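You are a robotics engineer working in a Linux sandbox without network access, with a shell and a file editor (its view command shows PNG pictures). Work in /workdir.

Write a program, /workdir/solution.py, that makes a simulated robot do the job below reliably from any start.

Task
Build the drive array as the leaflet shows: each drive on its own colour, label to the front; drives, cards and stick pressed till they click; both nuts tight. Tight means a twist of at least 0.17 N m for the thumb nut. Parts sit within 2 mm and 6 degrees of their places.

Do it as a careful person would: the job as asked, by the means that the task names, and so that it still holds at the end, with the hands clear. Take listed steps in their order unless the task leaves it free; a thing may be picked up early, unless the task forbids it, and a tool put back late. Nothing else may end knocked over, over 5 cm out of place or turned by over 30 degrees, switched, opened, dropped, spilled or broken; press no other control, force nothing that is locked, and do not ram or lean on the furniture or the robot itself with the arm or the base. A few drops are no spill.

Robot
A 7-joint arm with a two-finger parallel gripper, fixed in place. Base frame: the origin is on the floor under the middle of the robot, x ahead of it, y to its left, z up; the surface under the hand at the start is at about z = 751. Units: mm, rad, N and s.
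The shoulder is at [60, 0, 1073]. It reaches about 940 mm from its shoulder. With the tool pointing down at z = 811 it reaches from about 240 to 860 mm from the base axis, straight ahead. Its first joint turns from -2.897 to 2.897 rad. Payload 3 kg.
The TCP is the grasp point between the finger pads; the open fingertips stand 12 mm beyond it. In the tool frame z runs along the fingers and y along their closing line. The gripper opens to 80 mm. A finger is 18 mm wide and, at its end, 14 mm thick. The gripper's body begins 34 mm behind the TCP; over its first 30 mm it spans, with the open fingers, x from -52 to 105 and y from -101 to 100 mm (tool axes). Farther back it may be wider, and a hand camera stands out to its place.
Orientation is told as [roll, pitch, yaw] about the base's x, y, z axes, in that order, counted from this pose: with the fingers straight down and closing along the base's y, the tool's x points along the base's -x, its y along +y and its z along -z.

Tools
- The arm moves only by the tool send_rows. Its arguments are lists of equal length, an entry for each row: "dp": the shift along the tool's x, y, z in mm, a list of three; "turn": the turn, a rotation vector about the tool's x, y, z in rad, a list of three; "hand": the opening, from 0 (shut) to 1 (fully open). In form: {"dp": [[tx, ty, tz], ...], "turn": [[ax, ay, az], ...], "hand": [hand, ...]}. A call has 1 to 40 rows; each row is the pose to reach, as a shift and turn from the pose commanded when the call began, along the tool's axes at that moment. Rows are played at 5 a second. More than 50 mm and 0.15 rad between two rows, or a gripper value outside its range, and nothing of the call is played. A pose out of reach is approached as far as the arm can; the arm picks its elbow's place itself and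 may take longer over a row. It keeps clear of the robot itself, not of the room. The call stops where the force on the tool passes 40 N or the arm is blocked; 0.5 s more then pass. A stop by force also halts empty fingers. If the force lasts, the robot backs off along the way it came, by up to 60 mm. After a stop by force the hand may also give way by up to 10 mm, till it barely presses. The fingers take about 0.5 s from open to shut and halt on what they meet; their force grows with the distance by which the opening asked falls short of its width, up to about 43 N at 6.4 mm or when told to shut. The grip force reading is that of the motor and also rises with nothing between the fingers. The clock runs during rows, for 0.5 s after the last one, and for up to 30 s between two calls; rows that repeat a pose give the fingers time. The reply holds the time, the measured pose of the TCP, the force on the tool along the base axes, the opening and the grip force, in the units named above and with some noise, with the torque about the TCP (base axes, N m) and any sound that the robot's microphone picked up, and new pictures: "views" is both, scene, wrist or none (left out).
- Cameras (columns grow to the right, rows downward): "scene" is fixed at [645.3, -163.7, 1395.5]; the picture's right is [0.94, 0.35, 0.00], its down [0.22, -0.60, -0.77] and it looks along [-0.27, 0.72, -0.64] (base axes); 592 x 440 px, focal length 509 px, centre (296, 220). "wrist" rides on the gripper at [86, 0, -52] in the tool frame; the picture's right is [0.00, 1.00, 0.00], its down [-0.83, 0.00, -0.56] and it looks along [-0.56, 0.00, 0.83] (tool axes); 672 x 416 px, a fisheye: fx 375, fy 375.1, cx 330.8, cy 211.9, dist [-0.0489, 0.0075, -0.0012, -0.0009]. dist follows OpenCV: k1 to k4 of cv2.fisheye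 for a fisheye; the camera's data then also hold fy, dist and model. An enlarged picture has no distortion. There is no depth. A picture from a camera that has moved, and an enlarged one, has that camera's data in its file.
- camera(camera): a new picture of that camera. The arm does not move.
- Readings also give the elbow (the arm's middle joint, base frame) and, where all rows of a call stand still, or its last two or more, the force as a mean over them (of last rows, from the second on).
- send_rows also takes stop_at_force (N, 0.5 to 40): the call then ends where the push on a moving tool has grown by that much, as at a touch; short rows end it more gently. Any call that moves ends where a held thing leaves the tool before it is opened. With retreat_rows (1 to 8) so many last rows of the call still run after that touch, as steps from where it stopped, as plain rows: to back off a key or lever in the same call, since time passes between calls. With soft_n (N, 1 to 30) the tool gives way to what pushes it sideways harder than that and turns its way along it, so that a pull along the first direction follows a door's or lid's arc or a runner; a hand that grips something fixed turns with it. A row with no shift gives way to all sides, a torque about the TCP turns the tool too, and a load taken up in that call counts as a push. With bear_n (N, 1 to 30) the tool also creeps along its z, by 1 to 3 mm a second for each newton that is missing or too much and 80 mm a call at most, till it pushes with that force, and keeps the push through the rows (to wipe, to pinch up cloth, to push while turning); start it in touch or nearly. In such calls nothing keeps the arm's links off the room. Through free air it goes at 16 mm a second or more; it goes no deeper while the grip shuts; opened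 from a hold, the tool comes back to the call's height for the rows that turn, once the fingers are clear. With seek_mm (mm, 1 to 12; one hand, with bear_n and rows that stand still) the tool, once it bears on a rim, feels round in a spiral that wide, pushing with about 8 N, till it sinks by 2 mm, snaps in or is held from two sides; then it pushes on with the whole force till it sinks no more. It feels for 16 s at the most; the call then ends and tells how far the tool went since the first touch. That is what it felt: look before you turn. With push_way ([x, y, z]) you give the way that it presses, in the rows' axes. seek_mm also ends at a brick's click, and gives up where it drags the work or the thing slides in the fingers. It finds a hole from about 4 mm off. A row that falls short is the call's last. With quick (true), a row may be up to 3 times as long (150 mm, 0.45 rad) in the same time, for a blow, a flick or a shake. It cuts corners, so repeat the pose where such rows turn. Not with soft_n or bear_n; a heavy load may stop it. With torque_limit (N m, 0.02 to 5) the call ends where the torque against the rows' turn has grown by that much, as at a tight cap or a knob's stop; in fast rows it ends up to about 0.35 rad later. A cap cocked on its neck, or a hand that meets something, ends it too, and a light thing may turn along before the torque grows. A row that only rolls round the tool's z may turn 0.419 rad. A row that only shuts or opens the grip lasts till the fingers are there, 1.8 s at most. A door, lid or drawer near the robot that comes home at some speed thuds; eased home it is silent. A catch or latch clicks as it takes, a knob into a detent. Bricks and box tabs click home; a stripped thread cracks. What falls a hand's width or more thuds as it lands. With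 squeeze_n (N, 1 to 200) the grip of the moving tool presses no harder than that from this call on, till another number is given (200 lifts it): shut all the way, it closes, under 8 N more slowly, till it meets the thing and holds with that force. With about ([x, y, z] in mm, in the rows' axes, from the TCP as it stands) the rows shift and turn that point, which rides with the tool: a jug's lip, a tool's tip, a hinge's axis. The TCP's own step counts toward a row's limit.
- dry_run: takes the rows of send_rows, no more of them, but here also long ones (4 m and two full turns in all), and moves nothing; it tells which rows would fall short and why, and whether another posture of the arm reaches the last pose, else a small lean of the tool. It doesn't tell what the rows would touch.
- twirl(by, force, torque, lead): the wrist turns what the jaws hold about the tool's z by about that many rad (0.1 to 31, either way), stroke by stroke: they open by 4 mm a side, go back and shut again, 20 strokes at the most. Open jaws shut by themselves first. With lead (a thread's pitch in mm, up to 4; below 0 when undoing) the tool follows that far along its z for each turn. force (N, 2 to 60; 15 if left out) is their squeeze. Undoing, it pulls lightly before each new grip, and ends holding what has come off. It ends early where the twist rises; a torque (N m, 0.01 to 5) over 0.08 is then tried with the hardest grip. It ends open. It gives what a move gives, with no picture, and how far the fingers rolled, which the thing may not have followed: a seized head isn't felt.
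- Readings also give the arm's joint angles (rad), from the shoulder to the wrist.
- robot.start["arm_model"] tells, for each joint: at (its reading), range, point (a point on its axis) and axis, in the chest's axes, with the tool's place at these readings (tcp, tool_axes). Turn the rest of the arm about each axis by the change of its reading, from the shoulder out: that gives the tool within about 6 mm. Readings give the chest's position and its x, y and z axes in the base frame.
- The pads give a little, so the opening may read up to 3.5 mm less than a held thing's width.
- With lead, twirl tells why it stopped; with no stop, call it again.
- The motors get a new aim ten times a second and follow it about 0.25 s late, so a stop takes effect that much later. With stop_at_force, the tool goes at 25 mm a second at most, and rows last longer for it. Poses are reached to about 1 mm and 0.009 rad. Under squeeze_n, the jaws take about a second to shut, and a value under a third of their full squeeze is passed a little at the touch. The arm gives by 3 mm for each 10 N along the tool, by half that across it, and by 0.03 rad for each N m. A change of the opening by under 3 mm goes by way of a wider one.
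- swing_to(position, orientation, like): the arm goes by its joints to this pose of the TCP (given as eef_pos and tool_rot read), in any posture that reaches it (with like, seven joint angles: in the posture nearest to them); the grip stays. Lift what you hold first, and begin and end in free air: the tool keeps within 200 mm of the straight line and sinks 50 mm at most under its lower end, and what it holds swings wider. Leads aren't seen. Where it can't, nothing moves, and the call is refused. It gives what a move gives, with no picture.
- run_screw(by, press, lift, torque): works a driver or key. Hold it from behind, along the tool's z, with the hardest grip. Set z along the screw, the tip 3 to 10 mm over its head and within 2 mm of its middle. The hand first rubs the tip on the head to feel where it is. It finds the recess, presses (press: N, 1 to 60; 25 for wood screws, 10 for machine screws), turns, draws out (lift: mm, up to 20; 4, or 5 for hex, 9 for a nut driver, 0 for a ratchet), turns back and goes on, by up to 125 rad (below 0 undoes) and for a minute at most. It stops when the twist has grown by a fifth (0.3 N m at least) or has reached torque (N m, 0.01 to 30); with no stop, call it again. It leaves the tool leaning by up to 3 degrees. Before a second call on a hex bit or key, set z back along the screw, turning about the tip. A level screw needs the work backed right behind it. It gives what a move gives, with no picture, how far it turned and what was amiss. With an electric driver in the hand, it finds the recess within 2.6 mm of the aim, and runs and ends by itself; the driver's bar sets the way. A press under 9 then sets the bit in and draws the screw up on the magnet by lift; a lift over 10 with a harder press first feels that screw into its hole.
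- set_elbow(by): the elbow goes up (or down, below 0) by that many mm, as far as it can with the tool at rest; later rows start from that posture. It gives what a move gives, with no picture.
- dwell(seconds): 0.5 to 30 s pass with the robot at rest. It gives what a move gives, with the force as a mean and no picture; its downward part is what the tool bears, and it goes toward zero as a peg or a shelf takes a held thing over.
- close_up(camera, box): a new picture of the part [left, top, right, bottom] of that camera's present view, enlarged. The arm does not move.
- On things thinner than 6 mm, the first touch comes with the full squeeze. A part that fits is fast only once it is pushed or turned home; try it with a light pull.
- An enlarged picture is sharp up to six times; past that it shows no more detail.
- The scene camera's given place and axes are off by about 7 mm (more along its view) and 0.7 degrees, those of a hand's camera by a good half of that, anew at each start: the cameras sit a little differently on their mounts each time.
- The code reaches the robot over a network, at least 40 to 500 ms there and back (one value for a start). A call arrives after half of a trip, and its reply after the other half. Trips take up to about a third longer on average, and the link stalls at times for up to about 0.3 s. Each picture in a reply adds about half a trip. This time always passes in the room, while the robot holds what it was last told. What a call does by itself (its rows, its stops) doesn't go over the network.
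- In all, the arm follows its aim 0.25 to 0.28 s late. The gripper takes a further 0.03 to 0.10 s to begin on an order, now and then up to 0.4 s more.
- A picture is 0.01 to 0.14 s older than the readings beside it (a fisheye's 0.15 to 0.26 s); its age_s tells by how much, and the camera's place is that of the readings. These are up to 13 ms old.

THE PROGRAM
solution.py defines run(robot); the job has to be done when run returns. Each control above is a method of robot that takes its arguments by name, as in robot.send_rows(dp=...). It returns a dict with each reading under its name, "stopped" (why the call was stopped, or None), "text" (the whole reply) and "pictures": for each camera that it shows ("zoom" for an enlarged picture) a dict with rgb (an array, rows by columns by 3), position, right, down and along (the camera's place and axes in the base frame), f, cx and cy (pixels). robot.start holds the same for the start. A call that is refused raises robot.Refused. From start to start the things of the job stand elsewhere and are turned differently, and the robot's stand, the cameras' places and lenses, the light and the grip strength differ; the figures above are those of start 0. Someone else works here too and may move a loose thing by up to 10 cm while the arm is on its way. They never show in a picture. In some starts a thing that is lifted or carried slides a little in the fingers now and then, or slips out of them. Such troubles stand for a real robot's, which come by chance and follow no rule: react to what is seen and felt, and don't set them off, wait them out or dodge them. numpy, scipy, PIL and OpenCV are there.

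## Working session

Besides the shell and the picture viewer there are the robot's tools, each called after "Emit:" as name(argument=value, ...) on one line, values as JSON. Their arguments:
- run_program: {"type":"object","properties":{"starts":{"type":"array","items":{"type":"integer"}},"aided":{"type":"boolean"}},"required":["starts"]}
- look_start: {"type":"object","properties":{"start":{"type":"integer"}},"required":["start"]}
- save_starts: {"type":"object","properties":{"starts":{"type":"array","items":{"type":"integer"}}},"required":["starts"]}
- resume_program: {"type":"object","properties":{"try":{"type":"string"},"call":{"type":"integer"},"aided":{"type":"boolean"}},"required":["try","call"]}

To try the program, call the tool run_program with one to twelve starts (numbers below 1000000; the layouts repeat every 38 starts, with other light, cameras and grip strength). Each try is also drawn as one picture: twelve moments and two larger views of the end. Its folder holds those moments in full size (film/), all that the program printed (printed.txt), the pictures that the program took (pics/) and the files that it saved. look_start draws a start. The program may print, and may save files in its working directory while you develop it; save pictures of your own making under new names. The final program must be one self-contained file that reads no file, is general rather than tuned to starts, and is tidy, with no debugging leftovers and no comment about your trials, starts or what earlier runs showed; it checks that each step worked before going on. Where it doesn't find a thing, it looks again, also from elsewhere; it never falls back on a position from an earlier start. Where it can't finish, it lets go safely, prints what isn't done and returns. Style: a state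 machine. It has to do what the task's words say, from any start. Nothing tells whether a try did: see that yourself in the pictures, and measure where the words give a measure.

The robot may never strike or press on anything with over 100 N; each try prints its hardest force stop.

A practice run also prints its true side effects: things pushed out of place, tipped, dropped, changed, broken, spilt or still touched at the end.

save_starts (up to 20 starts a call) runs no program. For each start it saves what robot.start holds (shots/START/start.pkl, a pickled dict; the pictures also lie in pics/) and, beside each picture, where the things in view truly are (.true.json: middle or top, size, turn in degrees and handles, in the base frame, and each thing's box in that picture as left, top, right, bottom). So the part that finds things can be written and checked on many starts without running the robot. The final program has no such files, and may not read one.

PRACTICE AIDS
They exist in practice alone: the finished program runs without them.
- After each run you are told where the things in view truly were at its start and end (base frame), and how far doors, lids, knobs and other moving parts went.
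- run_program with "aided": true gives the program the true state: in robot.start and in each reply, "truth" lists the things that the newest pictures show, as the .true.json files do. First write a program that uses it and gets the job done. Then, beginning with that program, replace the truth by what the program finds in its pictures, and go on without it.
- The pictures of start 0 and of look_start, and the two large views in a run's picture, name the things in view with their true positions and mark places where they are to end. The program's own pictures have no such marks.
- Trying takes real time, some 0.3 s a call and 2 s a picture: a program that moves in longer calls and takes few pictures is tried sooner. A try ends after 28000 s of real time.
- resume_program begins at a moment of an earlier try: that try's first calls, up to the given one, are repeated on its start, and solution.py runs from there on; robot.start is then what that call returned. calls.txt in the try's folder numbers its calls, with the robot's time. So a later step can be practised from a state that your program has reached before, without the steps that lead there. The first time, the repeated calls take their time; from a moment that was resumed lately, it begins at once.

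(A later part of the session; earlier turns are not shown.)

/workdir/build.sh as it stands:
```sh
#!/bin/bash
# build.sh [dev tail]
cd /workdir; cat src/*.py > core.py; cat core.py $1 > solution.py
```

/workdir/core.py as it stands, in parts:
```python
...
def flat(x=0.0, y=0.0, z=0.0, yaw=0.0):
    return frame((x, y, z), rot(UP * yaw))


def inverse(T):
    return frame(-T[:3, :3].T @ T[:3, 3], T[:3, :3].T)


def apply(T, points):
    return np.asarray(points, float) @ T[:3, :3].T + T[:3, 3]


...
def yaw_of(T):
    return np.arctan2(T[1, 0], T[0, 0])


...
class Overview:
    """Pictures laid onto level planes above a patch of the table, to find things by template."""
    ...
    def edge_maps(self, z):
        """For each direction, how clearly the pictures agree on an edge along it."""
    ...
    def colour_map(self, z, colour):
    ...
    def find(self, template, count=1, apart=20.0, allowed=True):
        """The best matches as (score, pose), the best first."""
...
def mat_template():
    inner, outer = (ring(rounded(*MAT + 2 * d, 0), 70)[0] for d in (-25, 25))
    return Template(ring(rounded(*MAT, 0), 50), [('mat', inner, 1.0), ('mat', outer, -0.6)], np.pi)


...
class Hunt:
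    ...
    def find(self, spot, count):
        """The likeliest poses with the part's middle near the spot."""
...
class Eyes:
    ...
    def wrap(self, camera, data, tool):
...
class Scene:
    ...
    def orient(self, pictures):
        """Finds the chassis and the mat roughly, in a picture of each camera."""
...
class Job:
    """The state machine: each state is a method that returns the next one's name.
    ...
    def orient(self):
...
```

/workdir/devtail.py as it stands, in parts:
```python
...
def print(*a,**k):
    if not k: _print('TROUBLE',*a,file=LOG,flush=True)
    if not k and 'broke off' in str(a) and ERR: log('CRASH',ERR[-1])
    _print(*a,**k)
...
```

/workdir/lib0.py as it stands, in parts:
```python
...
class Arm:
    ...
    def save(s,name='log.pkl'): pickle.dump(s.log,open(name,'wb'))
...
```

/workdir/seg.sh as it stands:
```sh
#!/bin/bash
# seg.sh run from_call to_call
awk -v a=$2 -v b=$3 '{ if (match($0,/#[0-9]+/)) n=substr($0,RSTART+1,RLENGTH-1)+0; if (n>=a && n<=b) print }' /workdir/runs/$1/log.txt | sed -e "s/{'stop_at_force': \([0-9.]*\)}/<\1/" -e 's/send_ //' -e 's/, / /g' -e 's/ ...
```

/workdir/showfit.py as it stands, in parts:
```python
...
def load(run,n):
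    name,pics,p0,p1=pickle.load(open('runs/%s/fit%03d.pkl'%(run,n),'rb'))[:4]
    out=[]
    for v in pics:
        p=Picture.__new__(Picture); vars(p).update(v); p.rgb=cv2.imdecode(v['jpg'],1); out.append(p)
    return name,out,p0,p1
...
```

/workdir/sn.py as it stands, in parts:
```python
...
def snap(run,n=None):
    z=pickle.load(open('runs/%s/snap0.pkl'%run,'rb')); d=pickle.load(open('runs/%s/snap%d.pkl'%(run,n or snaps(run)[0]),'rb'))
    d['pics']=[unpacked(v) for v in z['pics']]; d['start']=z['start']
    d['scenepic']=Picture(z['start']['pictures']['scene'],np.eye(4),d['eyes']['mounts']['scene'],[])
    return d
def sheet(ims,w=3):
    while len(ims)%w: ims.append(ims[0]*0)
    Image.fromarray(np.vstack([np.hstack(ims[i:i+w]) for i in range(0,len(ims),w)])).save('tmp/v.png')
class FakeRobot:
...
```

```bash
cd /workdir && grep -n "comb\|search" runs/042_start100/log.txt | cut -c1-170 | head -70
```

```text
13:   at first comb None 
14:   at second comb None 
37:DROPPED memory card rise 74.3 tilt0.03 search
38:#119 pic39 search  (513s)
46:   at first comb [492.6 113.1 726.2] r[0. 0. 0.] 
47:   at second comb [479.4 142.6 750.2] r[0. 0. 0.] 
102:DROPPED purple battery rise 121.7 tilt0.17 search
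103:#211 pic63 search  (786s)
104:    TRUTH #215 search teal memory module [363. 418. 781.] -119.0 0
111:   at first comb [488.1 125.8 750.2] r[0. 0. 0.] 
112:   at second comb [534.4 152.  726.2] r[0. 0. 0.] 
126:#243 pic73 search  (1146s)
133:   at first comb [494.9 102.5 726.2] r[0. 0. 0.] 
134:   at second comb [473.  144.6 758.2] r[0. 0. 0.] 
148:#274 pic83 search  (1637s)
155:   at first comb [473.3 127.6 734.2] r[0. 0. 0.] 
156:   at second comb [454.9 212.2 857.2] r[0. 0. 0.] 
173:#307 pic94 search  (2241s)
180:   at first comb [483.8 129.9 742.2] r[0. 0. 0.] 
181:   at second comb [470.8 150.9 758.2] r[0. 0. 0.] 
198:#340 pic105 search  (2702s)
205:   at first comb [494.9 102.5 726.2] r[0. 0. 0.] 
206:   at second comb [479.5 138.4 758.2] r[0. 0. 0.] 
220:#371 pic115 search  (3039s)
227:   at first comb [470.8 146.7 758.2] r[0. 0. 0.] 
228:   at second comb [488.4 113.  734.2] r[0. 0. 0.] 
245:#404 pic126 search  (3532s)
252:   at first comb [483.8 134.2 758.2] r[0. 0. 0.] 
253:   at second comb [534.4 152.  726.2] r[0. 0. 0.] 
271:TROUBLE Not done: purple battery, red controller card, dust filter, orange stick, fan, first comb, second comb, first sleeve, second sleeve, green drive, blue drive, 
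363:DROPPED orange stick rise 45.6 tilt0.00 search
364:#565 pic165 search  (4132s)
365:    TRUTH #569 search orange boot stick [567. 347. 762.] 76.0 90
369:   at first comb [477.2 144.7 758.2] r[0. 0. 0.] 
370:   at second comb [464.4 153.  758.2] r[0. 0. 0.] 
386:#600 pic176 search  (4452s)
390:   at first comb [486.1 119.4 726.2] r[0. 0. 0.] 
391:   at second comb [457.9 159.2 750.2] r[0. 0. 0.] 
535:TROUBLE Not done: orange stick, fan, first comb, second comb, first sleeve, second sleeve, green drive, blue drive, yellow drive, red drive, top plate, first thumb nu
565:#921 pic249 locate second comb (5520s)
566:    fit 113 study comb q0.20 [94, 111, 65] d [  9.6 -48.4  21.8] r[-40.2  85.9  31.9] -> NONE s0.92
567:TROUBLE second comb: it is not where it was sought
568:#930 pic252 search  (5554s)
569:    TRUTH #933 search orange boot stick [581. 160. 756.] -120.0 90
571:   at first comb [492.7 108.9 726.2] r[0. 0. 0.] 
572:   at second comb [475.4 129.8 742.2] r[0. 0. 0.] 
583:#951 pic259 locate second comb (5751s)
584:    fit 115 study comb q0.20 [124, 121, 87] d [ 3.7 -9.9 50. ] r[-43.2 111.7  29.4] -> NONE s0.18
585:TROUBLE second comb: it is not where it was sought
586:#960 pic262 search  (5778s)
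588:   at first comb [494.9 102.5 726.2] r[0. 0. 0.] 
589:   at second comb [513.6 126.2 726.2] r[0. 0. 0.] 
600:#982 pic269 locate second comb (5905s)
601:    fit 117 study comb q0.22 [137, 113, 115] d [18.6 -8.4 35. ] r[-87.7  35.2 108.8] -> NONE s0.17
602:TROUBLE second comb: it is not where it was sought
603:#991 pic272 search  (5932s)
605:   at first comb [492.7 108.9 726.2] r[0. 0. 0.] 
606:   at second comb [483.3 163.9 758.2] r[0. 0. 0.] 
617:#1012 pic279 locate second comb (6042s)
618:    fit 119 study comb q0.27 [117, 121, 94] d [  3.1 -15.   11. ] r[ 31.2  77.  -37.7] -> NONE s0.09
619:TROUBLE second comb: it is not where it was sought
620:#1021 pic282 search  (6067s)
622:   at first comb [490.3 123.7 750.2] r[0. 0. 0.] 
623:   at second comb [436.4 175.8 742.2] r[0. 0. 0.] 
634:#1043 pic289 locate first comb (6166s)
635:    fit 121 study comb q0.21 [68, 96, 112] d [-24.   -1.6  34.7] r[-44.  108.2  29.2] -> NONE s0.18
636:TROUBLE first comb: it is not where it was sought
637:#1052 pic292 search  (6184s)
639:   at first comb [495.   98.3 726.2] r[0. 0. 0.] 
640:   at second comb [438.  207.7 822.2] r[0. 0. 0.] 
```

```bash
cd /workdir && W=190 ./seg.sh 042_start90 388 640 | grep -v "^ at \|HELD" | head -90
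```

```text
 #388 3 F [-0.01 0.0 -0.1] o 7.6 
#388 lift (1086s)
 fit 50 held stick q0.83 [57] d [1.4 -0.1 -0.3] r[-0. -4.8 -0.] nom q0.64 [0. -0.1 0.1] s0.61
 #395 6 F [-0.16 -0.2 -0.08] o 13.6 heard: thud thud
DROPPED orange stick swing 0.4 tilt0.00 search
#395 search (1095s)
 fit 51 chassis q0.87 [230 251 217 262 247 119 68] d [0.2 0.1 -0.] r[0. -0. -0.] 77 77 77 87 s0.03
#417 choose (1188s)
#417 locate orange stick (1188s)
 fit 52 study stick q0.79 [70 65 69] d [0.9 0.8 0.7] r[-1.6 -0.4 174.2] -> mid [535.2 14.4 755.4] z[0.1 -0.99 0.] s0.08
 fit 53 loose stick q0.84 [63] d [0.4 0. -1.1] r[-0.1 0. -0.1] s0.12
TROUBLE orange stick: the hand has no room for it
#429 shove (1310s)
#438 search (1366s)
 fit 54 chassis q0.83 [232 179 269 101 241 65 20] d [0.2 -0.1 0.] r[-0. -0. -0.1] 76 76 75 83 s0.04
#461 choose (1460s)
#461 locate orange stick (1460s)
 fit 55 study stick q0.74 [70 71 68] d [0.8 0.6 -0.4] r[0.6 0.5 -174.5] -> mid [501.1 9.3 755.7] z[-0.14 -0.99 0.01] s0.09
 fit 56 loose stick q0.87 [65] d [-0.1 0. 0.1] r[0. -0. -0.1] s0.11
 fit 57 loose stick q0.82 [64 65] d [-0.2 -0.7 -0.] r[-0.6 -0.4 -7.7] s0.40
 fit 58 loose stick q0.77 [64] d [0.8 -0. -0.1] r[-0. -0.1 -0.] s0.24
 plan 10.8 w36 lean90 pad [-16.6 -5.6 30.1] [50.2 50.2] False z4 FALLEN [-0. -1. 0.]>[0. -1. 0.] 
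#477 pick (1555s)
 #478 3 F [0.05 0.11 -0.1] o 50.1 
 #479 8 F [-0.14 -0.07 -0.09] o 50.1 
 #485 3 F [0.23 -0.3 2.65] o 0.0 
 #486 3 F [-3.18 1.4 6.66] o 39.7 stopped in row 1: the force on the tool passed its limit at 40 N (the readings are from after the stop); the commanded pose is now the measured one
TROUBLE orange stick: the fingers did not close on it
#486 locate orange stick (1560s)
 #487 12 <12.66 F [0.4 -0.8 -0.1] o 50.5 STOP
TROUBLE orange stick: the hand was stopped as it rose (stopped in row 1: the force on the tool changed by as much as was asked; the commanded pose now lies on the row's line as far along as 
#487 recover (1560s)
#488 search (1561s)
 fit 59 chassis q0.82 [244 262 228 248 230 27 13] d [-0. 0.1 0.] r[0. -0. -0.1] 72 72 71 82 s0.04
#511 choose (1605s)
#511 locate orange stick (1605s)
 fit 60 study stick q0.75 [70 70 64] d [3.6 -0.5 6.1] r[-1.2 6.6 -9.5] -> mid [498. 17.3 756.4] z[0.17 -0.99 -0.01] s0.08
 fit 61 loose stick q0.80 [65] d [0.3 0.1 0.5] r[0.2 -0.5 0.3] s0.14
TROUBLE orange stick: the hand has no room for it
#523 shove (1662s)
#532 search (1734s)
 fit 62 chassis q0.85 [229 156 270 132 244 142 27] d [0.2 -0.1 0.] r[0. 0. 0.] 75 75 76 84 s0.04
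#554 choose (1819s)
#554 locate orange stick (1819s)
 fit 63 study stick q0.82 [71 71 70] d [0.7 0.4 -0.1] r[0.4 -0.4 -2.4] -> mid [527.4 8.1 755.9] z[0.04 -1. 0.01] s0.08
 fit 64 loose stick q0.79 [70] d [-0.3 -0.4 -0.4] r[-0.4 0.2 2.4] s0.24
 fit 65 loose stick q0.77 [70 66] d [-0.1 -0. 0.3] r[-0. 0.2 0.] s0.10
 fit 66 loose stick q0.75 [66] d [-0.1 -0. -0.1] r[0. -0.2 0.] s0.26
 plan 7.9 w36 lean90 pad [-0.6 -5.6 30.1] [50.2 50.2] False z4 FALLEN [0. -1. -0.]>[0. -1. 0.] 
#570 pick (1917s)
 #571 3 F [0.17 -0.14 0.02] o 50.0 
 #572 8 F [0.18 -0.02 0.1] o 50.0 
 #576 1 <5 F [-0.5 0.0 0.0] o 49.8 STOP
TROUBLE orange stick: the fingers met something beside it
#576 locate orange stick (1919s)
 fit 67 study stick q0.76 [65 70 71] d [0.4 0.4 0.9] r[0.5 0.4 -177.3] -> mid [526.7 8.4 755.9] z[-0.05 -1. 0.] s0.09
 fit 68 loose stick q0.81 [65] d [0.4 -0.4 -0.6] r[-0.2 -0.2 -2.8] s0.20
 fit 69 loose stick q0.80 [65 65] d [-0.6 0. 0.] r[-0. 0.7 -0.] s0.20
 fit 70 loose stick q0.72 [65] d [0.4 -0. 0.3] r[0. -1. -0.] s0.28
 plan 7.9 w36 lean90 pad [-0.6 -5.6 30.1] [50.2 50.2] False z4 FALLEN [-0. -1. -0.]>[0. -1. 0.] 
#593 pick (2016s)
 #594 3 F [0.2 0.21 0.15] o 49.9 
 #595 8 F [0.06 -0.07 0.08] o 49.9 
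 #599 1 <5 F [0.3 -0.2 -0.3] o 49.9 STOP
TROUBLE orange stick: the fingers met something beside it
#599 locate orange stick (2018s)
 fit 71 study stick q0.78 [65 70 71] d [0.4 0.8 0.8] r[1.1 0.5 -177.6] -> mid [526.5 8.5 755.5] z[-0.04 -1. 0.01] s0.42
 fit 72 loose stick q0.89 [63] d [-0.3 -0.8 -0.5] r[-0.3 -0. -2.5] s0.12
 fit 73 loose stick q0.83 [64 65] d [0.3 -0. 0.1] r[-0. -0.1 -0.] s0.08
 fit 74 loose stick q0.75 [65] d [0.1 -0. 0.2] r[0. -0.1 -0.] s0.29
 plan 7.8 w36 lean90 pad [-0.6 -5.6 30.1] [50.2 50.2] False z4 FALLEN [-0. -1. 0.]>[0. -1. 0.] 
#616 pick (2093s)
 #617 3 F [0.3 -0.18 -0.03] o 50.1 
 #618 8 F [0.09 -0.06 0.05] o 50.1 
 #622 2 <5 F [0.0 0.2 1.3] o 50.1 STOP
TROUBLE orange stick: the fingers met something beside it
#622 give_up (2096s)
TROUBLE Not done: orange stick fan first comb second comb first sleeve second sleeve green drive blue drive yellow drive red drive top plate first thumb nut second thumb nut
#623 choose (2098s)
#623 locate fan (2098s)
 fit 75 loose fan q0.98 [70] d [-1.1 0.3 0.] r[0.6 0.3 0.2] s0.18
 fit 76 loose fan q0.89 [70 58] d [0.1 0.1 0.2] r[0. 0. 0.] s0.15
 fit 77 loose fan q0.83 [58] d [-0. 0.2 0.1] r[0. 0. 0.] s0.16
 plan 0.7 w60 lean7 pad [0. 0. 36.] [73.7 67.7] True z14 
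#630 pick (2117s)
 #631 3 F [-0.01 0.22 0.26] o 74.0 
 #632 8 F [0.02 0.04 0.15] o 74.0 
 #637 3 F [-0.12 0.06 0.37] o 59.7 
#637 lift (2121s)
 fit 78 held fan q0.98 [50] d [-0.1 -0.1 0.5] r[-0.1 0. 0.] nom q0.98 [-0.1 -0.1 0.5] s0.16
```

```bash
cd /workdir && head -32 runs/042_start100/log.txt | cut -c1-200; cat src/35_finder.py; python3 - <<'E'
from sn import *
d=snap('042_start100'); ims=[cv2.resize(p.rgb,None,fx=0.8,fy=0.8) for p in d['pics']]
sheet(ims[:6],2); print([p.cast for p in d['pics']])
E
```

```text
#0 pic0 orient  (0s)
#27 pic10 survey  (41s)
    TRUTH #39 survey thumb nut [ 16. 617. 762.] 41.0 0
#48 pic17 survey  (287s)
#70 pic24 survey  (385s)
mount {'wrist': array([ 3.27,  4.41, -0.58, -0.4 ,  3.91, -3.61]), 'scene': array([  0.22,  -7.53,   9.9 ,   0.17, -11.11,   2.57])} chassis [436.6 501.9 752.2] r[-0.  -0.1 61.6] mat [526.4 332.2 752.
   at memory card [651.9 371.  758.2] r[  0.5  -0.1 -49.1] 
   at purple battery [350.8 297.3 752.1] r[  0.4  -0.1 160.2] 
   at red controller card [605.9 385.8 758. ] r[ -0.8  -1.8 -49.3] 5.67
   at dust filter [681.3 336.4 758.4] r[ -0.   -0.4 -48.8] 
   at orange stick [613.  306.6 758. ] r[  0.2   1.  130.3] 
   at fan [572.  237.5 752.2] r[   0.1    0.2 -148.3] 
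   at first comb None 
   at second comb None 
   at first sleeve [408.1 673.2 752.1] r[ -0.5  -0.2 135.7] 
   at second sleeve [307.8 592.2 751.7] r[ -0.4  -0.5 134.7] 
   at green drive None 
   at blue drive None 
   at yellow drive None 
   at red drive [290.5 687.7 758.4] r[ -2.1  -5.6 -49.9] 2.57
   at top plate [173.5 551.9 751.8] r[ -0.1  -0.6 153.1] 
   at first thumb nut [442.3 223.8 752.7] r[  1.4  -0.1 130.9] 
   at second thumb nut [759.1 113.5 752.4] r[  4.6  -3.2 135.5] 
#98 pic35 choose  (475s)
#98 pic35 locate memory card (481s)
    fit 0 loose memory q1.00 [86] d [ 0.8 -0.5 -0. ] r[-0.4 -0.4  0.2]  s0.17
    fit 1 loose memory q1.00 [86, 30] d [ 0.3 -0.1 -0.5] r[-0.2 -0.1 -0.2]  s0.13
    fit 2 loose memory q1.00 [30] d [-0.3 -0.2 -0. ] r[0.1 0.4 0.1]  s0.60
    plan 1.3 w68 lean7 pad [ 0.  0. 22.] [80. 76.] True z14   
#105 pic37 pick  (498s)
    #106 send_ 3  t200 F [0.11, 0.03, 0.2] Q [0.0, -0.01, 0.02] o 79.9  
    #107 send_ 8  t202 F [0.13, -0.14, -0.15] Q [-0.02, -0.02, 0.03] o 79.9  

# ----------------------------------------------------------------------------- finding things

PALETTE = {
    'mat': (172, 160, 132), 'board': (50, 86, 60), 'purple': (112, 80, 135), 'teal': (55, 100, 98),
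    'crimson': (105, 45, 40), 'white': (215, 207, 183), 'orange': (260, 152, 80), 'black': (72, 71, 69),
    'steel': (150, 146, 139), 'brass': (215, 168, 76), 'red': (205, 75, 66), 'yellow': (235, 195, 62),
    'green': (82, 158, 90), 'blue': (76, 112, 192),
}


def shade(rgb):
    """Two measures of hue and one of brightness, all of which the light merely shifts."""
    r, g, b = np.moveaxis(np.log(np.float32(rgb) + 12), -1, 0)
    return np.stack([r - g, b - g, (r + g + b) / 3], -1)


def likeness(shades, colour):
    """From 0 to 1; a colour may show paler or deeper, and darker or lighter, than it is."""
    aim = shade(PALETTE[colour])
    depth = np.linalg.norm(aim[:2])
    way = aim[:2] / (depth + 1e-3)
    d = shades - aim
    along, across = d[..., :2] @ way, d[..., :2] @ [way[1], -way[0]]
    slack = 0.05 + 0.3 * depth * (colour != 'mat'), 0.05 + 0.12 * depth
    return np.float32(np.exp(-0.5 * ((along / slack[0]) ** 2 + (across / slack[1]) ** 2 + (d[..., 2] / 0.45) ** 2)))


def balance(picture, points):
    """Sets the picture's colour cast from points that mostly lie on the bare mat."""
    pixels = picture.project(points)
    pixels = pixels[picture.inside(pixels) & picture.unhidden(points)]
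    if len(pixels) > 12:
        picture.cast = np.median(shade(sample(picture.rgb, pixels)), axis=0) - shade(PALETTE['mat'])


BINS = 8


def edge_layers(tone):
    """For each of BINS directions, how clearly an edge runs along it."""
    tone = cv2.GaussianBlur(tone, (0, 0), 0.6)
    gx, gy = (cv2.Sobel(tone, cv2.CV_32F, *d) / 4 for d in ((1, 0), (0, 1)))
    xx, yy, xy = (cv2.blur(v.sum(-1), (3, 3)) for v in (gx * gx, gy * gy, gx * gy))
    size, angles = np.sqrt(xx + yy), np.float32(np.arange(BINS) * 2 * np.pi / BINS)[:, None, None]
    return np.maximum((yy - xx) * np.cos(angles) - 2 * xy * np.sin(angles), 0) / ((size + 0.6) * (size + 0.05))


def layer_of(slants):
    return np.rint(slants / np.pi * BINS).astype(int) % BINS


# lines: middles and spans of level edge pieces; patches: (colour, points, weight); period: of its turn
Template = namedtuple('Template', 'lines patches period')


class Overview:
    """Pictures laid onto level planes above a patch of the table, to find things by template."""

    def __init__(self, pictures, place, size, step):
        self.pictures, self.place, self.step = pictures, place, step
        x, y = np.meshgrid(*[np.arange(-s / 2, s / 2, step) for s in size])
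        self.grid = np.stack([x, y, 0 * x], -1)
        self.maps = {}

    def views(self, z):
        points = apply(self.place, self.grid + UP * z)
        for picture in self.pictures:
            pixels = np.float32(picture.project(points))
            yield picture, pixels, picture.inside(pixels) & (sample(picture.past_robot, pixels) > 0)

    def edge_maps(self, z):
        """For each direction, how clearly the pictures agree on an edge along it."""
        if z not in self.maps:
            total, count = 0, 0.5
            for picture, pixels, seen in self.views(z):
                total, count = total + seen * edge_layers(sample(picture.tone, pixels)), count + seen
            self.maps[z] = np.float32(total / count)
        return self.maps[z]

    def colour_map(self, z, colour):
        if (z, colour) not in self.maps:
            total, count = 0, 0.5
            for picture, pixels, seen in self.views(z):
                total = total + seen * likeness(shade(sample(picture.rgb, pixels)) - picture.cast, colour)
                count = count + seen
            self.maps[z, colour] = np.float32(total / count)
        return self.maps[z, colour]

    def summed(self, layers, points, yaw):
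        """For each place, the mean of the layers at the points turned by yaw."""
        h, w = self.grid.shape[:2]
        total = np.zeros((h, w), np.float32)
        for layer, (x, y) in zip(layers, np.rint(apply(flat(yaw=yaw), points)[:, :2] / self.step).astype(int)):
            if abs(x) < w and abs(y) < h:
                total[max(0, -y):h - max(0, y), max(0, -x):w - max(0, x)] += \
                    layer[max(0, y):h - max(0, -y), max(0, x):w - max(0, -x)]
        return total / len(points)

    def find(self, template, count=1, apart=20.0, allowed=True):
        """The best matches as (score, pose), the best first."""
        points, spans = template.lines
        heights = [4 * int(round(z / 4)) for z in points[:, 2]]
        slants = np.arctan2(spans[:, 1], spans[:, 0])
        radius = np.linalg.norm(points[:, :2], axis=1).max()
        best = turn = np.zeros(self.grid.shape[:2], np.float32)
        for yaw in spaced(0, template.period, 1.6 * self.step / radius)[:-1]:
            lines = self.summed([self.edge_maps(z)[k] for z, k in zip(heights, layer_of(slants + yaw))], points, yaw)
            colours = sum(weight * self.summed([self.colour_map(p[0, 2], colour)] * len(p), p, yaw)
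                          for colour, p, weight in template.patches)
            score = lines * (0.1 + np.maximum(colours, 0))
            best, turn = np.maximum(best, score), np.where(score > best, np.float32(yaw), turn)
        best, found = best * allowed, []
        for _ in range(count):
            k = np.unravel_index(best.argmax(), best.shape)
            found.append((float(best[k]), self.place @ flat(*self.grid[k][:2], 0, turn[k])))
            best[np.linalg.norm(self.grid - self.grid[k], axis=-1) < apart] = 0
        return found


def ring(figure, step):
    return cut(figure, np.roll(figure, -1, 0), step)[:2]


def spread(pieces, count):
    """So many of the edge pieces, evenly spread along their length."""
    length = np.cumsum(np.linalg.norm(pieces[1], axis=1))
    pick = np.searchsorted(length, (np.arange(count) + 0.5) / count * length[-1])
    return pieces[0][pick], pieces[1][pick]


def lattice(xs, ys, z):
    return np.array([(x, y, z) for x in xs for y in ys], float)


def chassis_template():
    patches = [('board', lattice(range(-110, 111, 44), (-55, 55), BOARD), 0.6)]
    patches += [(colour, lattice((-18, 0, 18), (y - 3.5, y + 3.5), 20), 0.15) for colour, y in BAYS.items()]
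    return Template(ring(rounded(248, 130, BOARD), 20), patches, 2 * np.pi)


def mat_template():
    inner, outer = (ring(rounded(*MAT + 2 * d, 0), 70)[0] for d in (-25, 25))
    return Template(ring(rounded(*MAT, 0), 50), [('mat', inner, 1.0), ('mat', outer, -0.6)], np.pi)


def part_template(model, colours, rest=np.eye(4), period=2 * np.pi):
    """What a part shows from above as it rests; colours: one for each of its solids, or None."""
    points, spans = model.seen_edges(apply(inverse(rest), UP * 500))
    points, spans = apply(rest, points), spans @ rest[:3, :3].T
    level = np.abs(spans[:, 2]) < 0.3 * np.linalg.norm(spans, axis=1)
    patches = []
    for solid, colour in zip(model.solids, colours):
        if colour:
            corners = apply(rest, solid.vertices())
            low, high = corners.min(0), corners.max(0)
            z = 4 * int((high[2] - min(4.0, (high[2] - low[2]) / 2)) / 4 + 0.5)
            (x, y), size = (low + high)[:2] / 2, (high - low)[:2]
            for extent, weight in ((np.maximum(size - 4, 0.5), 1.0), (size + 12, -0.6)):
                figure = rounded(*extent, z, x, y, extent.min() / (2 if size.max() < 1.1 * size.min() < 30 else 8))
                patches.append((colour, spread(ring(figure, 1), 10)[0], weight / sum(map(bool, colours))))
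    return Template(spread((points[level], spans[level]), 40), patches, period)


def cube(reach):
    """The whole-numbered points that lie that far from the origin along each axis, or nearer."""
    return np.array(list(itertools.product(range(-reach, reach + 1), repeat=3)))


class Hunt:
    """Finds a part that may lie in any way, from coarse to fine; WAYS: directions all round, 15 degrees apart."""
    WAYS = unit(np.tan(np.pi / 12 * cube(3)[np.abs(cube(3)).max(1) == 3]))

    def __init__(self, pictures, part, table):
        model = part.model
        self.pictures, self.model, self.table = pictures, model, table
        self.lines = np.array([spread(model.seen_edges(model.middle + 300 * way), 32) for way in self.WAYS])
        solid = model.solids[part.colours.index(part.colour)]
        self.inside = solid.middle + 0.6 * solid.half * cube(1)[::2]
        self.likeness = [likeness(shade(p.rgb) - p.cast, part.colour) for p in pictures]

    def scores(self, poses, offsets, step):
        """How well edges and colour match, to about that step, for each pose shifted by each offset."""
        middles = placed(poses, self.model.middle[None])[:, 0]
        spot, sums = middles.mean(0), np.zeros((2, len(poses), len(offsets)), np.float32)
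        for picture, like in zip(self.pictures, self.likeness):
            shrink = 2 / step * np.linalg.norm(picture.eye - spot) / picture.f[0]
            tone, like = (cv2.resize(v, None, fx=shrink, fy=shrink, interpolation=cv2.INTER_AREA)
                          for v in (picture.tone, like))
            layers = np.pad(np.concatenate([edge_layers(tone), [like]]), [(0, 0), (40, 40), (40, 40)])
            size, row = np.array(layers.shape[:0:-1]), [1, layers.shape[2]]
            shifts = np.int32(np.rint((picture.project(spot + offsets) - picture.project(spot)) * shrink) @ row)
            sights = np.einsum('nij,ni->nj', poses[:, :3, :3], picture.eye - middles)
            points, spans = np.moveaxis(self.lines[(sights @ self.WAYS.T).argmax(1)], 1, 0)
            start, end, inside = (picture.project(placed(poses, v)) for v in (points, points + spans, self.inside))
            slants = np.arctan2(*np.moveaxis(end - start, -1, 0)[::-1])
            for total, pixels, layer in zip(sums, (start, inside), (layer_of(slants), BINS)):
                cells = np.int32(np.clip(np.int32((pixels + 0.5) * shrink + 40), 20, size - 21) @ row + layer * size.prod())
                for column in cells.T:
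                    total += layers.take(column[:, None] + shifts, mode='clip') / len(cells.T)
        sunk = placed(poses, self.model.corners)[..., 2].min(1)[:, None] + offsets[:, 2] < self.table - 1.5 * step
        return sums[0] * (0.3 * len(self.pictures) + sums[1]) * ~sunk

    def distinct(self, poses, count, step):
        """The first poses in which the part takes up different room."""
        extents = (placed(poses, self.model.corners) @ unit(cube(1)).T).max(1)
        kept = []
        for k, extent in enumerate(extents):
            if len(kept) < count and (np.abs(extents[kept] - extent).max(1) > step).all():
                kept.append(k)
        return poses[kept]

    def find(self, spot, count):
        """The likeliest poses with the part's middle near the spot."""
        back, angle = frame(-self.model.middle), np.pi / 12
        tilts = [rot(unit(np.cross(way, UP) + [1e-9, 0, 0]) * np.arccos(way[2])) for way in self.WAYS]
        poses = np.array([frame(spot, rot(UP * k * angle) @ R) for k in range(24) for R in tilts]) @ back
        step, reach = max(self.model.radius * angle / 2, 4.0), 4
        while True:
            scores = self.scores(poses, step * cube(reach), step)
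            poses[:, :3, 3] += step * cube(reach)[scores.argmax(1)]
            poses = self.distinct(poses[np.argsort(-scores.max(1))[:1500]], 40, step)
            if step < 1.3:
                return poses[:count]
            step, angle, reach = step / 2, angle / 2, 2
            turns = np.array([inverse(back) @ frame(R=rot(angle * v)) @ back for v in cube(1)])
            poses = np.vstack(poses[:, None] @ turns)
[array([-0.04,  0.12, -0.35], dtype=float32), array([-0.01,  0.01, -0.29], dtype=float32), array([-0.03,  0.02, -0.32], dtype=float32), array([-0.  ,  0.01, -0.17], dtype=float32), array([-0.  ,  0.01, -0.25], dtype=float32), array([-0.  ,  0.01, -0.09], dtype=float32), array([ 0.  , -0.01, -0.27], dtype=float32)]
```

View /workdir/tmp/v.png

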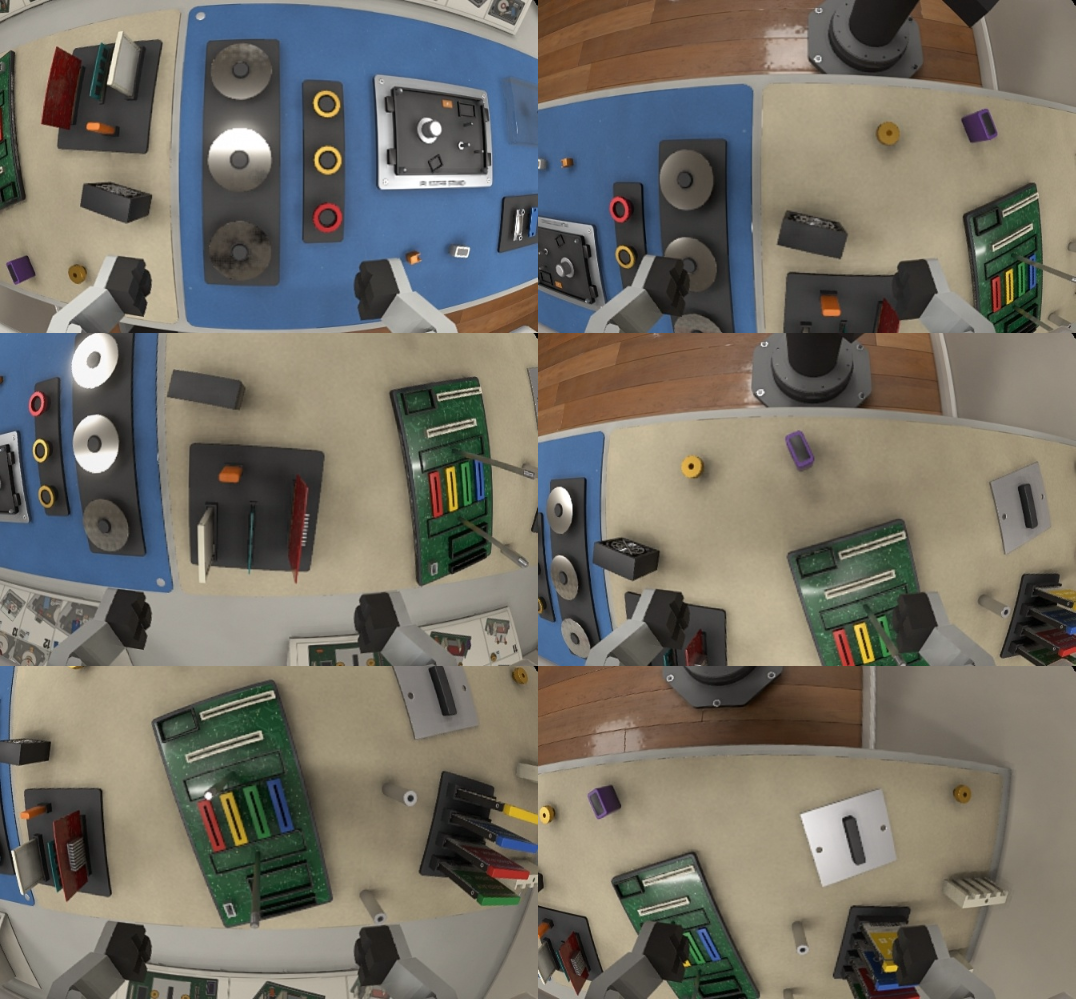

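```bash
cd /workdir && ls shots | tr '\n' ' '; cat showfit.py | head -20; for d in runs/042_start*; do grep -m1 -o "chassis \[.*" $d/log.txt; done; python3 - <<'E'
from sn import *
d=snap('042_start100'); p=d['start']['pictures']
a=p['scene']['rgb']; b=p['wrist']['rgb']; im=np.zeros((440,592+672,3),np.uint8); im[:,:592]=a; im[:416,592:]=b
Image.fromarray(im).save('tmp/v.png')
E
```

```text
0 1 10 11 12 13 14 15 16 17 18 19 2 20 21 22 23 24 25 26 27 28 29 3 30 31 32 33 34 35 36 37 4 5 6 7 8 9 import sys,pickle
from core import *
from PIL import Image
def load(run,n):
    name,pics,p0,p1=pickle.load(open('runs/%s/fit%03d.pkl'%(run,n),'rb'))[:4]
    out=[]
    for v in pics:
        p=Picture.__new__(Picture); vars(p).update(v); p.rgb=cv2.imdecode(v['jpg'],1); out.append(p)
    return name,out,p0,p1
def overlay(p,model,poses,size=448):
    im=np.uint8(255*(p.rgb/255.)**0.7).copy()
    for pose,col in zip(poses,[(0,255,255),(255,0,255),(255,255,0)]):
        pts,sp=model.seen_edges(apply(inverse(pose),p.eye))
        ok=p.unhidden(apply(pose,pts))
        for a,b in zip(p.project(apply(pose,pts-sp*.25))[ok],p.project(apply(pose,pts+sp*.25))[ok]):
            if np.abs(a).max()<5000 and np.abs(b).max()<5000: cv2.line(im,tuple(np.int32(a*16)),tuple(np.int32(b*16)),col,1,cv2.LINE_AA,4)
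    s=size/max(im.shape[:2]); im=cv2.resize(im,None,fx=s,fy=s,interpolation=cv2.INTER_AREA)
    o=np.zeros((size,size,3),np.uint8); o[:im.shape[0],:im.shape[1]]=im; return o
if __name__=='__main__':
    ims=[]; args=sys.argv[2:]; size=448
chassis [436.6 501.9 752.2] r[-0.  -0.1 61.6] mat [526.4 332.2 752.2] r[  0.   0. 136.]
chassis [494.4 446.  752.3] r[  0.    0.1 -24.8] mat [381.3 398.6 752.3] r[  0.   0. 135.]
chassis [478.7 391.5 752.2] r[ 0.1 -0.1 36.1] mat [382.9 398.4 752.2] r[  0.    0.  134.9]
chassis [305.7 487.6 751.7] r[  -0.2    0.  -156.5] mat [211.4 511.7 751.7] r[  0.   0. 135.]
chassis [403.1 453.8 751.8] r[ -0.   -0.  -46.5] mat [353.1 439.7 751.8] r[  0.    0.  135.1]
chassis [384.  414.4 752. ] r[ -0.1  -0.1 -45.1] mat [311.2 397.4 752. ] r[  0.    0.  134.9]
chassis [303.1 395.2 752. ] r[  -0.1    0.  -116.2] mat [246.6 476.3 752. ] r[  0.    0.  135.1]
chassis [599.7 155.5 752.2] r[  0.  -0. -90.] mat [561.6 213.1 752.2] r[ 0.   0.  89.9]
chassis [469.3 468.7 752.5] r[  0.1  -0.1 -22.8] mat [353.9 442.1 752.5] r[  0.    0.  135.1]
chassis [344.6 502.2 752. ] r[-0.1  0.  24.8] mat [283.5 509.8 752. ] r[  0.    0.  134.9]
chassis [339.7 419.9 751.7] r[  0.1  -0.  147.3] mat [281.5 439.9 751.7] r[  0.   0. 135.]
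chassis [ 362.9 -338.9  752.1] r[ -0.   -0.1 136.7] mat [ 434.4 -275.   752.1] r[ 0.  0. 45.]
```

View /workdir/tmp/v.png

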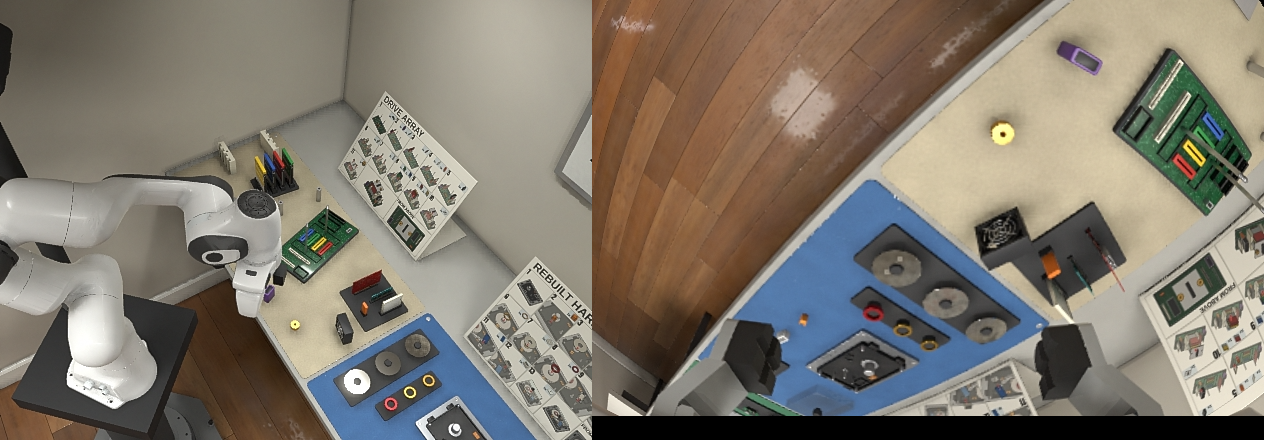

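Emit:
save_starts(starts=[100,138,176,214,120,121,122,123,124,125,126,127,128,129,130,131,132,133,134,135])

```text
shots/100: start.pkl, pics/000_scene.true.json, pics/000_wrist.true.json
shots/138: start.pkl, pics/000_scene.true.json, pics/000_wrist.true.json
shots/176: start.pkl, pics/000_scene.true.json, pics/000_wrist.true.json
shots/214: start.pkl, pics/000_scene.true.json, pics/000_wrist.true.json
shots/120: start.pkl, pics/000_scene.true.json, pics/000_wrist.true.json
shots/121: start.pkl, pics/000_scene.true.json, pics/000_wrist.true.json
shots/122: start.pkl, pics/000_scene.true.json, pics/000_wrist.true.json
shots/123: start.pkl, pics/000_scene.true.json, pics/000_wrist.true.json
shots/124: start.pkl, pics/000_scene.true.json, pics/000_wrist.true.json
shots/125: start.pkl, pics/000_scene.true.json, pics/000_wrist.true.json
shots/126: start.pkl, pics/000_scene.true.json, pics/000_wrist.true.json
shots/127: start.pkl, pics/000_scene.true.json, pics/000_wrist.true.json
shots/128: start.pkl, pics/000_scene.true.json, pics/000_wrist.true.json
shots/129: start.pkl, pics/000_scene.true.json, pics/000_wrist.true.json
shots/130: start.pkl, pics/000_scene.true.json, pics/000_wrist.true.json
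shots/131: start.pkl, pics/000_scene.true.json, pics/000_wrist.true.json
shots/132: start.pkl, pics/000_scene.true.json, pics/000_wrist.true.json
shots/133: start.pkl, pics/000_scene.true.json, pics/000_wrist.true.json
shots/134: start.pkl, pics/000_scene.true.json, pics/000_wrist.true.json
shots/135: start.pkl, pics/000_scene.true.json, pics/000_wrist.true.json
```

```bash
cd /workdir && ./build.sh && cat > t60.py <<'E'
from sn import *
import json,sys,time
ims=[]
for n in sys.argv[1:] or sorted(map(int,__import__('os').listdir('shots'))):
    st=pickle.load(open('shots/%s/start.pkl'%n,'rb')); job=Job(FakeRobot(st)); sc=job.scene; t0=time.time()
    pics={c:sc.eyes.wrap(c,st['pictures'][c],job.arm.pose) for c in ('wrist','scene')}
    ok=sc.orient(pics); things=[]
    for f in glob.glob('shots/%s/pics/*.true.json'%n):
        t=json.load(open(f)); things+=t['things'] if isinstance(t,dict) else t
    P=np.array([apply(inverse(sc.room.mat),np.array(t.get('centre') or t.get('middle'),float)) for t in things if any(k in t['name'] for k in('comb','sleeve','thumb nut','array','fan','cache','top plate','filter'))])
    print(n,int(n)%38,ok,sc.room.mat[:2,3].round(),'%.1f'%np.degrees(yaw_of(sc.room.mat)),P[:,:2].min(0).round(),P[:,:2].max(0).round(),'chassis',apply(inverse(sc.room.mat),sc.chassis[:3,3])[:2].round(),'BAD' if (np.abs(P[:,:2])>[440,215]).any() else '',flush=True)
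E
python3 t60.py
```

```text
0 0 True [375. 465.] 135.0 [-325. -185.] [328. 147.] chassis [-71. -42.] 
1 1 True [310. 400.] 135.0 [-346. -203.] [384. 136.] chassis [-71. -57.] 
2 2 True [615. 170.] 90.0 [-338. -166.] [415. 150.] chassis [-70. -60.] 
3 3 True [310. 545.] 135.0 [-334. -169.] [301. 157.] chassis [-42. -28.] 
4 4 True [350. 445.] 135.0 [-327. -167.] [352. 143.] chassis [-28. -57.] 
5 5 True [440.  70.] 92.0 [-339. -189.] [317. 139.] chassis [-84. -97.] 
6 6 True [455. 165.] 90.0 [-333. -113.] [327. 152.] chassis [-60. -60.] 
7 7 True [460.   5.] 90.0 [-347. -183.] [371. 133.] chassis [-50. -60.] 
8 8 True [295. 435.] 135.0 [-339. -130.] [337. 181.] chassis [ -35. -134.] 
9 9 True [320. 410.] 135.0 [-352. -138.] [362. 171.] chassis [-85. -57.] 
10 10 True [305. 430.] 135.0 [-357. -146.] [332. 146.] chassis [-49. -64.] 
11 11 True [600. 220.] 92.0 [-356. -170.] [357. 139.] chassis [-71. -17.] 
12 12 True [390. 405.] 135.0 [-336. -135.] [387. 153.] chassis [-85. -14.] 
13 13 True [230. 480.] 135.0 [-361. -204.] [286. 179.] chassis [-92.  21.] 
14 14 True [560. 220.] 90.0 [-341. -177.] [415. 113.] chassis [-70. -40.] 
15 15 True [350. 430.] 135.0 [-349. -155.] [321. 158.] chassis [-64. -92.] 
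16 16 True [280. 520.] 135.0 [-334. -180.] [343. 165.] chassis [-49. -35.] 
17 17 True [435.  75.] 90.0 [-360. -203.] [358. 123.] chassis [-140.   40.] 
18 18 True [465. 155.] 90.0 [-361. -165.] [353. 162.] chassis [-70. -50.] 
19 19 True [390. 470.] 137.0 [-335. -165.] [349. 148.] chassis [-122.  -45.] 
20 20 True [515. 100.] 90.0 [-356. -144.] [375. 184.] chassis [-70. -10.] 
21 21 True [260. 460.] 135.0 [-366. -182.] [351. 163.] chassis [-85. -28.] 
22 22 True [310. 405.] 135.0 [-322. -180.] [318. 157.] chassis [-49. -35.] 
23 23 True [ 440. -285.] 45.0 [-337. -150.] [366. 190.] chassis [-92.   7.] 
24 24 True [350. 500.] 135.0 [-349. -162.] [366. 153.] chassis [-49. -64.] 
25 25 True [460.  55.] 90.0 [-318. -168.] [310. 172.] chassis [-30.   0.] 
26 26 True [280. 505.] 135.0 [-361. -161.] [375. 127.] chassis [-42.   0.] 
27 27 True [550. 210.] 90.0 [-312. -160.] [368. 143.] chassis [-50. -40.] 
28 28 True [315. 395.] 135.0 [-332. -134.] [317. 148.] chassis [-78. -78.] 
29 29 True [390. 390.] 135.0 [-317. -175.] [382. 147.] chassis [ -35. -120.] 
30 30 True [390. 405.] 135.0 [-360. -127.] [407. 159.] chassis [-78. -49.] 
31 31 True [405. 400.] 135.0 [-356. -119.] [382. 166.] chassis [-57. -42.] 
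32 32 True [455.  70.] 92.0 [-351. -182.] [346. 148.] chassis [-61. -18.] 
33 33 True [390. 545.] 135.0 [-351. -132.] [345. 173.] chassis [-85. -71.] 
34 34 True [205. 505.] 135.0 [-350. -144.] [346. 156.] chassis [-78. -49.] 
35 35 True [280. 435.] 135.0 [-354. -165.] [390. 150.] chassis [-78. -64.] 
36 36 True [395. 465.] 135.0 [-371. -163.] [379. 153.] chassis [-35. -49.] 
37 37 True [235. 465.] 135.0 [-324. -191.] [358. 132.] chassis [-42. -71.] 
100 24 True [570. 290.] 133.0 [ -41. -141.] [669. 156.] chassis [235. -41.] BAD
120 6 True [445. 185.] 90.0 [-353. -141.] [307. 142.] chassis [-90. -60.] 
121 7 True [445.  15.] 92.0 [-357. -202.] [360. 131.] chassis [-72. -67.] 
122 8 True [285. 420.] 137.0 [-339. -151.] [346. 170.] chassis [ -41. -147.] 
123 9 True [315. 410.] 135.0 [-356. -141.] [359. 168.] chassis [-78. -49.] 
124 10 True [310. 415.] 135.0 [-343. -153.] [346. 139.] chassis [-49. -49.] 
125 11 True [615. 210.] 90.0 [-342. -150.] [364. 152.] chassis [-80. -10.] 
126 12 True [380. 405.] 135.0 [-343. -142.] [380. 146.] chassis [-78. -21.] 
127 13 True [265. 465.] 135.0 [-326. -190.] [322. 193.] chassis [-106.    7.] 
128 14 True [555. 220.] 90.0 [-341. -182.] [415. 108.] chassis [-80. -40.] 
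129 15 True [355. 425.] 135.0 [-342. -155.] [328. 158.] chassis [ -49. -106.] 
130 16 True [280. 495.] 135.0 [-316. -198.] [361. 148.] chassis [-64. -35.] 
131 17 True [450.  70.] 90.0 [-355. -188.] [363. 138.] chassis [-130.   40.] 
132 18 True [470. 155.] 92.0 [-355. -164.] [349. 173.] chassis [-71. -37.] 
133 19 True [390. 485.] 133.0 [-339. -110.] [341. 156.] chassis [-112.  -32.] 
134 20 True [525. 125.] 90.0 [-381. -134.] [350. 194.] chassis [-60. -20.] 
135 21 True [290. 440.] 135.0 [-331. -175.] [386. 170.] chassis [-42. -28.] 
138 24 True [360. 515.] 133.0 [-348. -141.] [361. 182.] chassis [-61. -66.] 
176 24 True [345. 490.] 135.0 [-345. -173.] [369. 143.] chassis [-57. -71.] 
214 24 True [360. 495.] 135.0 [-338. -158.] [376. 157.] chassis [-49. -49.] 
```

```bash
cd /workdir && cat > t61.py <<'E'
from sn import *
ims=[]
for n in (100,138,13):
    st=pickle.load(open('shots/%s/start.pkl'%n,'rb')); job=Job(FakeRobot(st)); sc=job.scene
    pics={c:sc.eyes.wrap(c,st['pictures'][c],job.arm.pose) for c in ('wrist','scene')}
    sc.orient(pics); print([p.cast for p in pics.values()])
    view=Overview(list(pics.values()), flat(*sc.chassis[:3, 3]), (1300, 1300), 10)
    print([(round(s,3),T[:2,3].round()) for s,T in view.find(mat_template(),4,100)])
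    for m in (view.colour_map(0,'mat'),view.edge_maps(0).max(0)):
        ims.append(cv2.resize(np.uint8(255*np.clip(np.dstack([m]*3),0,1)),None,fx=2.5,fy=2.5))
sheet(ims,6)
E
python3 t61.py
```

```text
[array([-0.  ,  0.01,  0.14], dtype=float32), array([-0.02,  0.02,  0.09], dtype=float32)]
[(0.124, array([570., 290.])), (0.124, array([350., 510.])), (0.118, array([720., 140.])), (0.1, array([640., 210.]))]
[array([-0.07,  0.08,  0.02], dtype=float32), array([-0.04,  0.03, -0.03], dtype=float32)]
[(0.151, array([360., 515.])), (0.124, array([430., 435.])), (0.118, array([520., 335.])), (0.103, array([230., 635.]))]
[array([-0.  , -0.01,  0.03], dtype=float32), array([ 0.02, -0.03,  0.11], dtype=float32)]
[(0.213, array([230., 480.])), (0.136, array([380., 330.])), (0.13, array([460., 260.])), (0.109, array([300., 400.]))]
```

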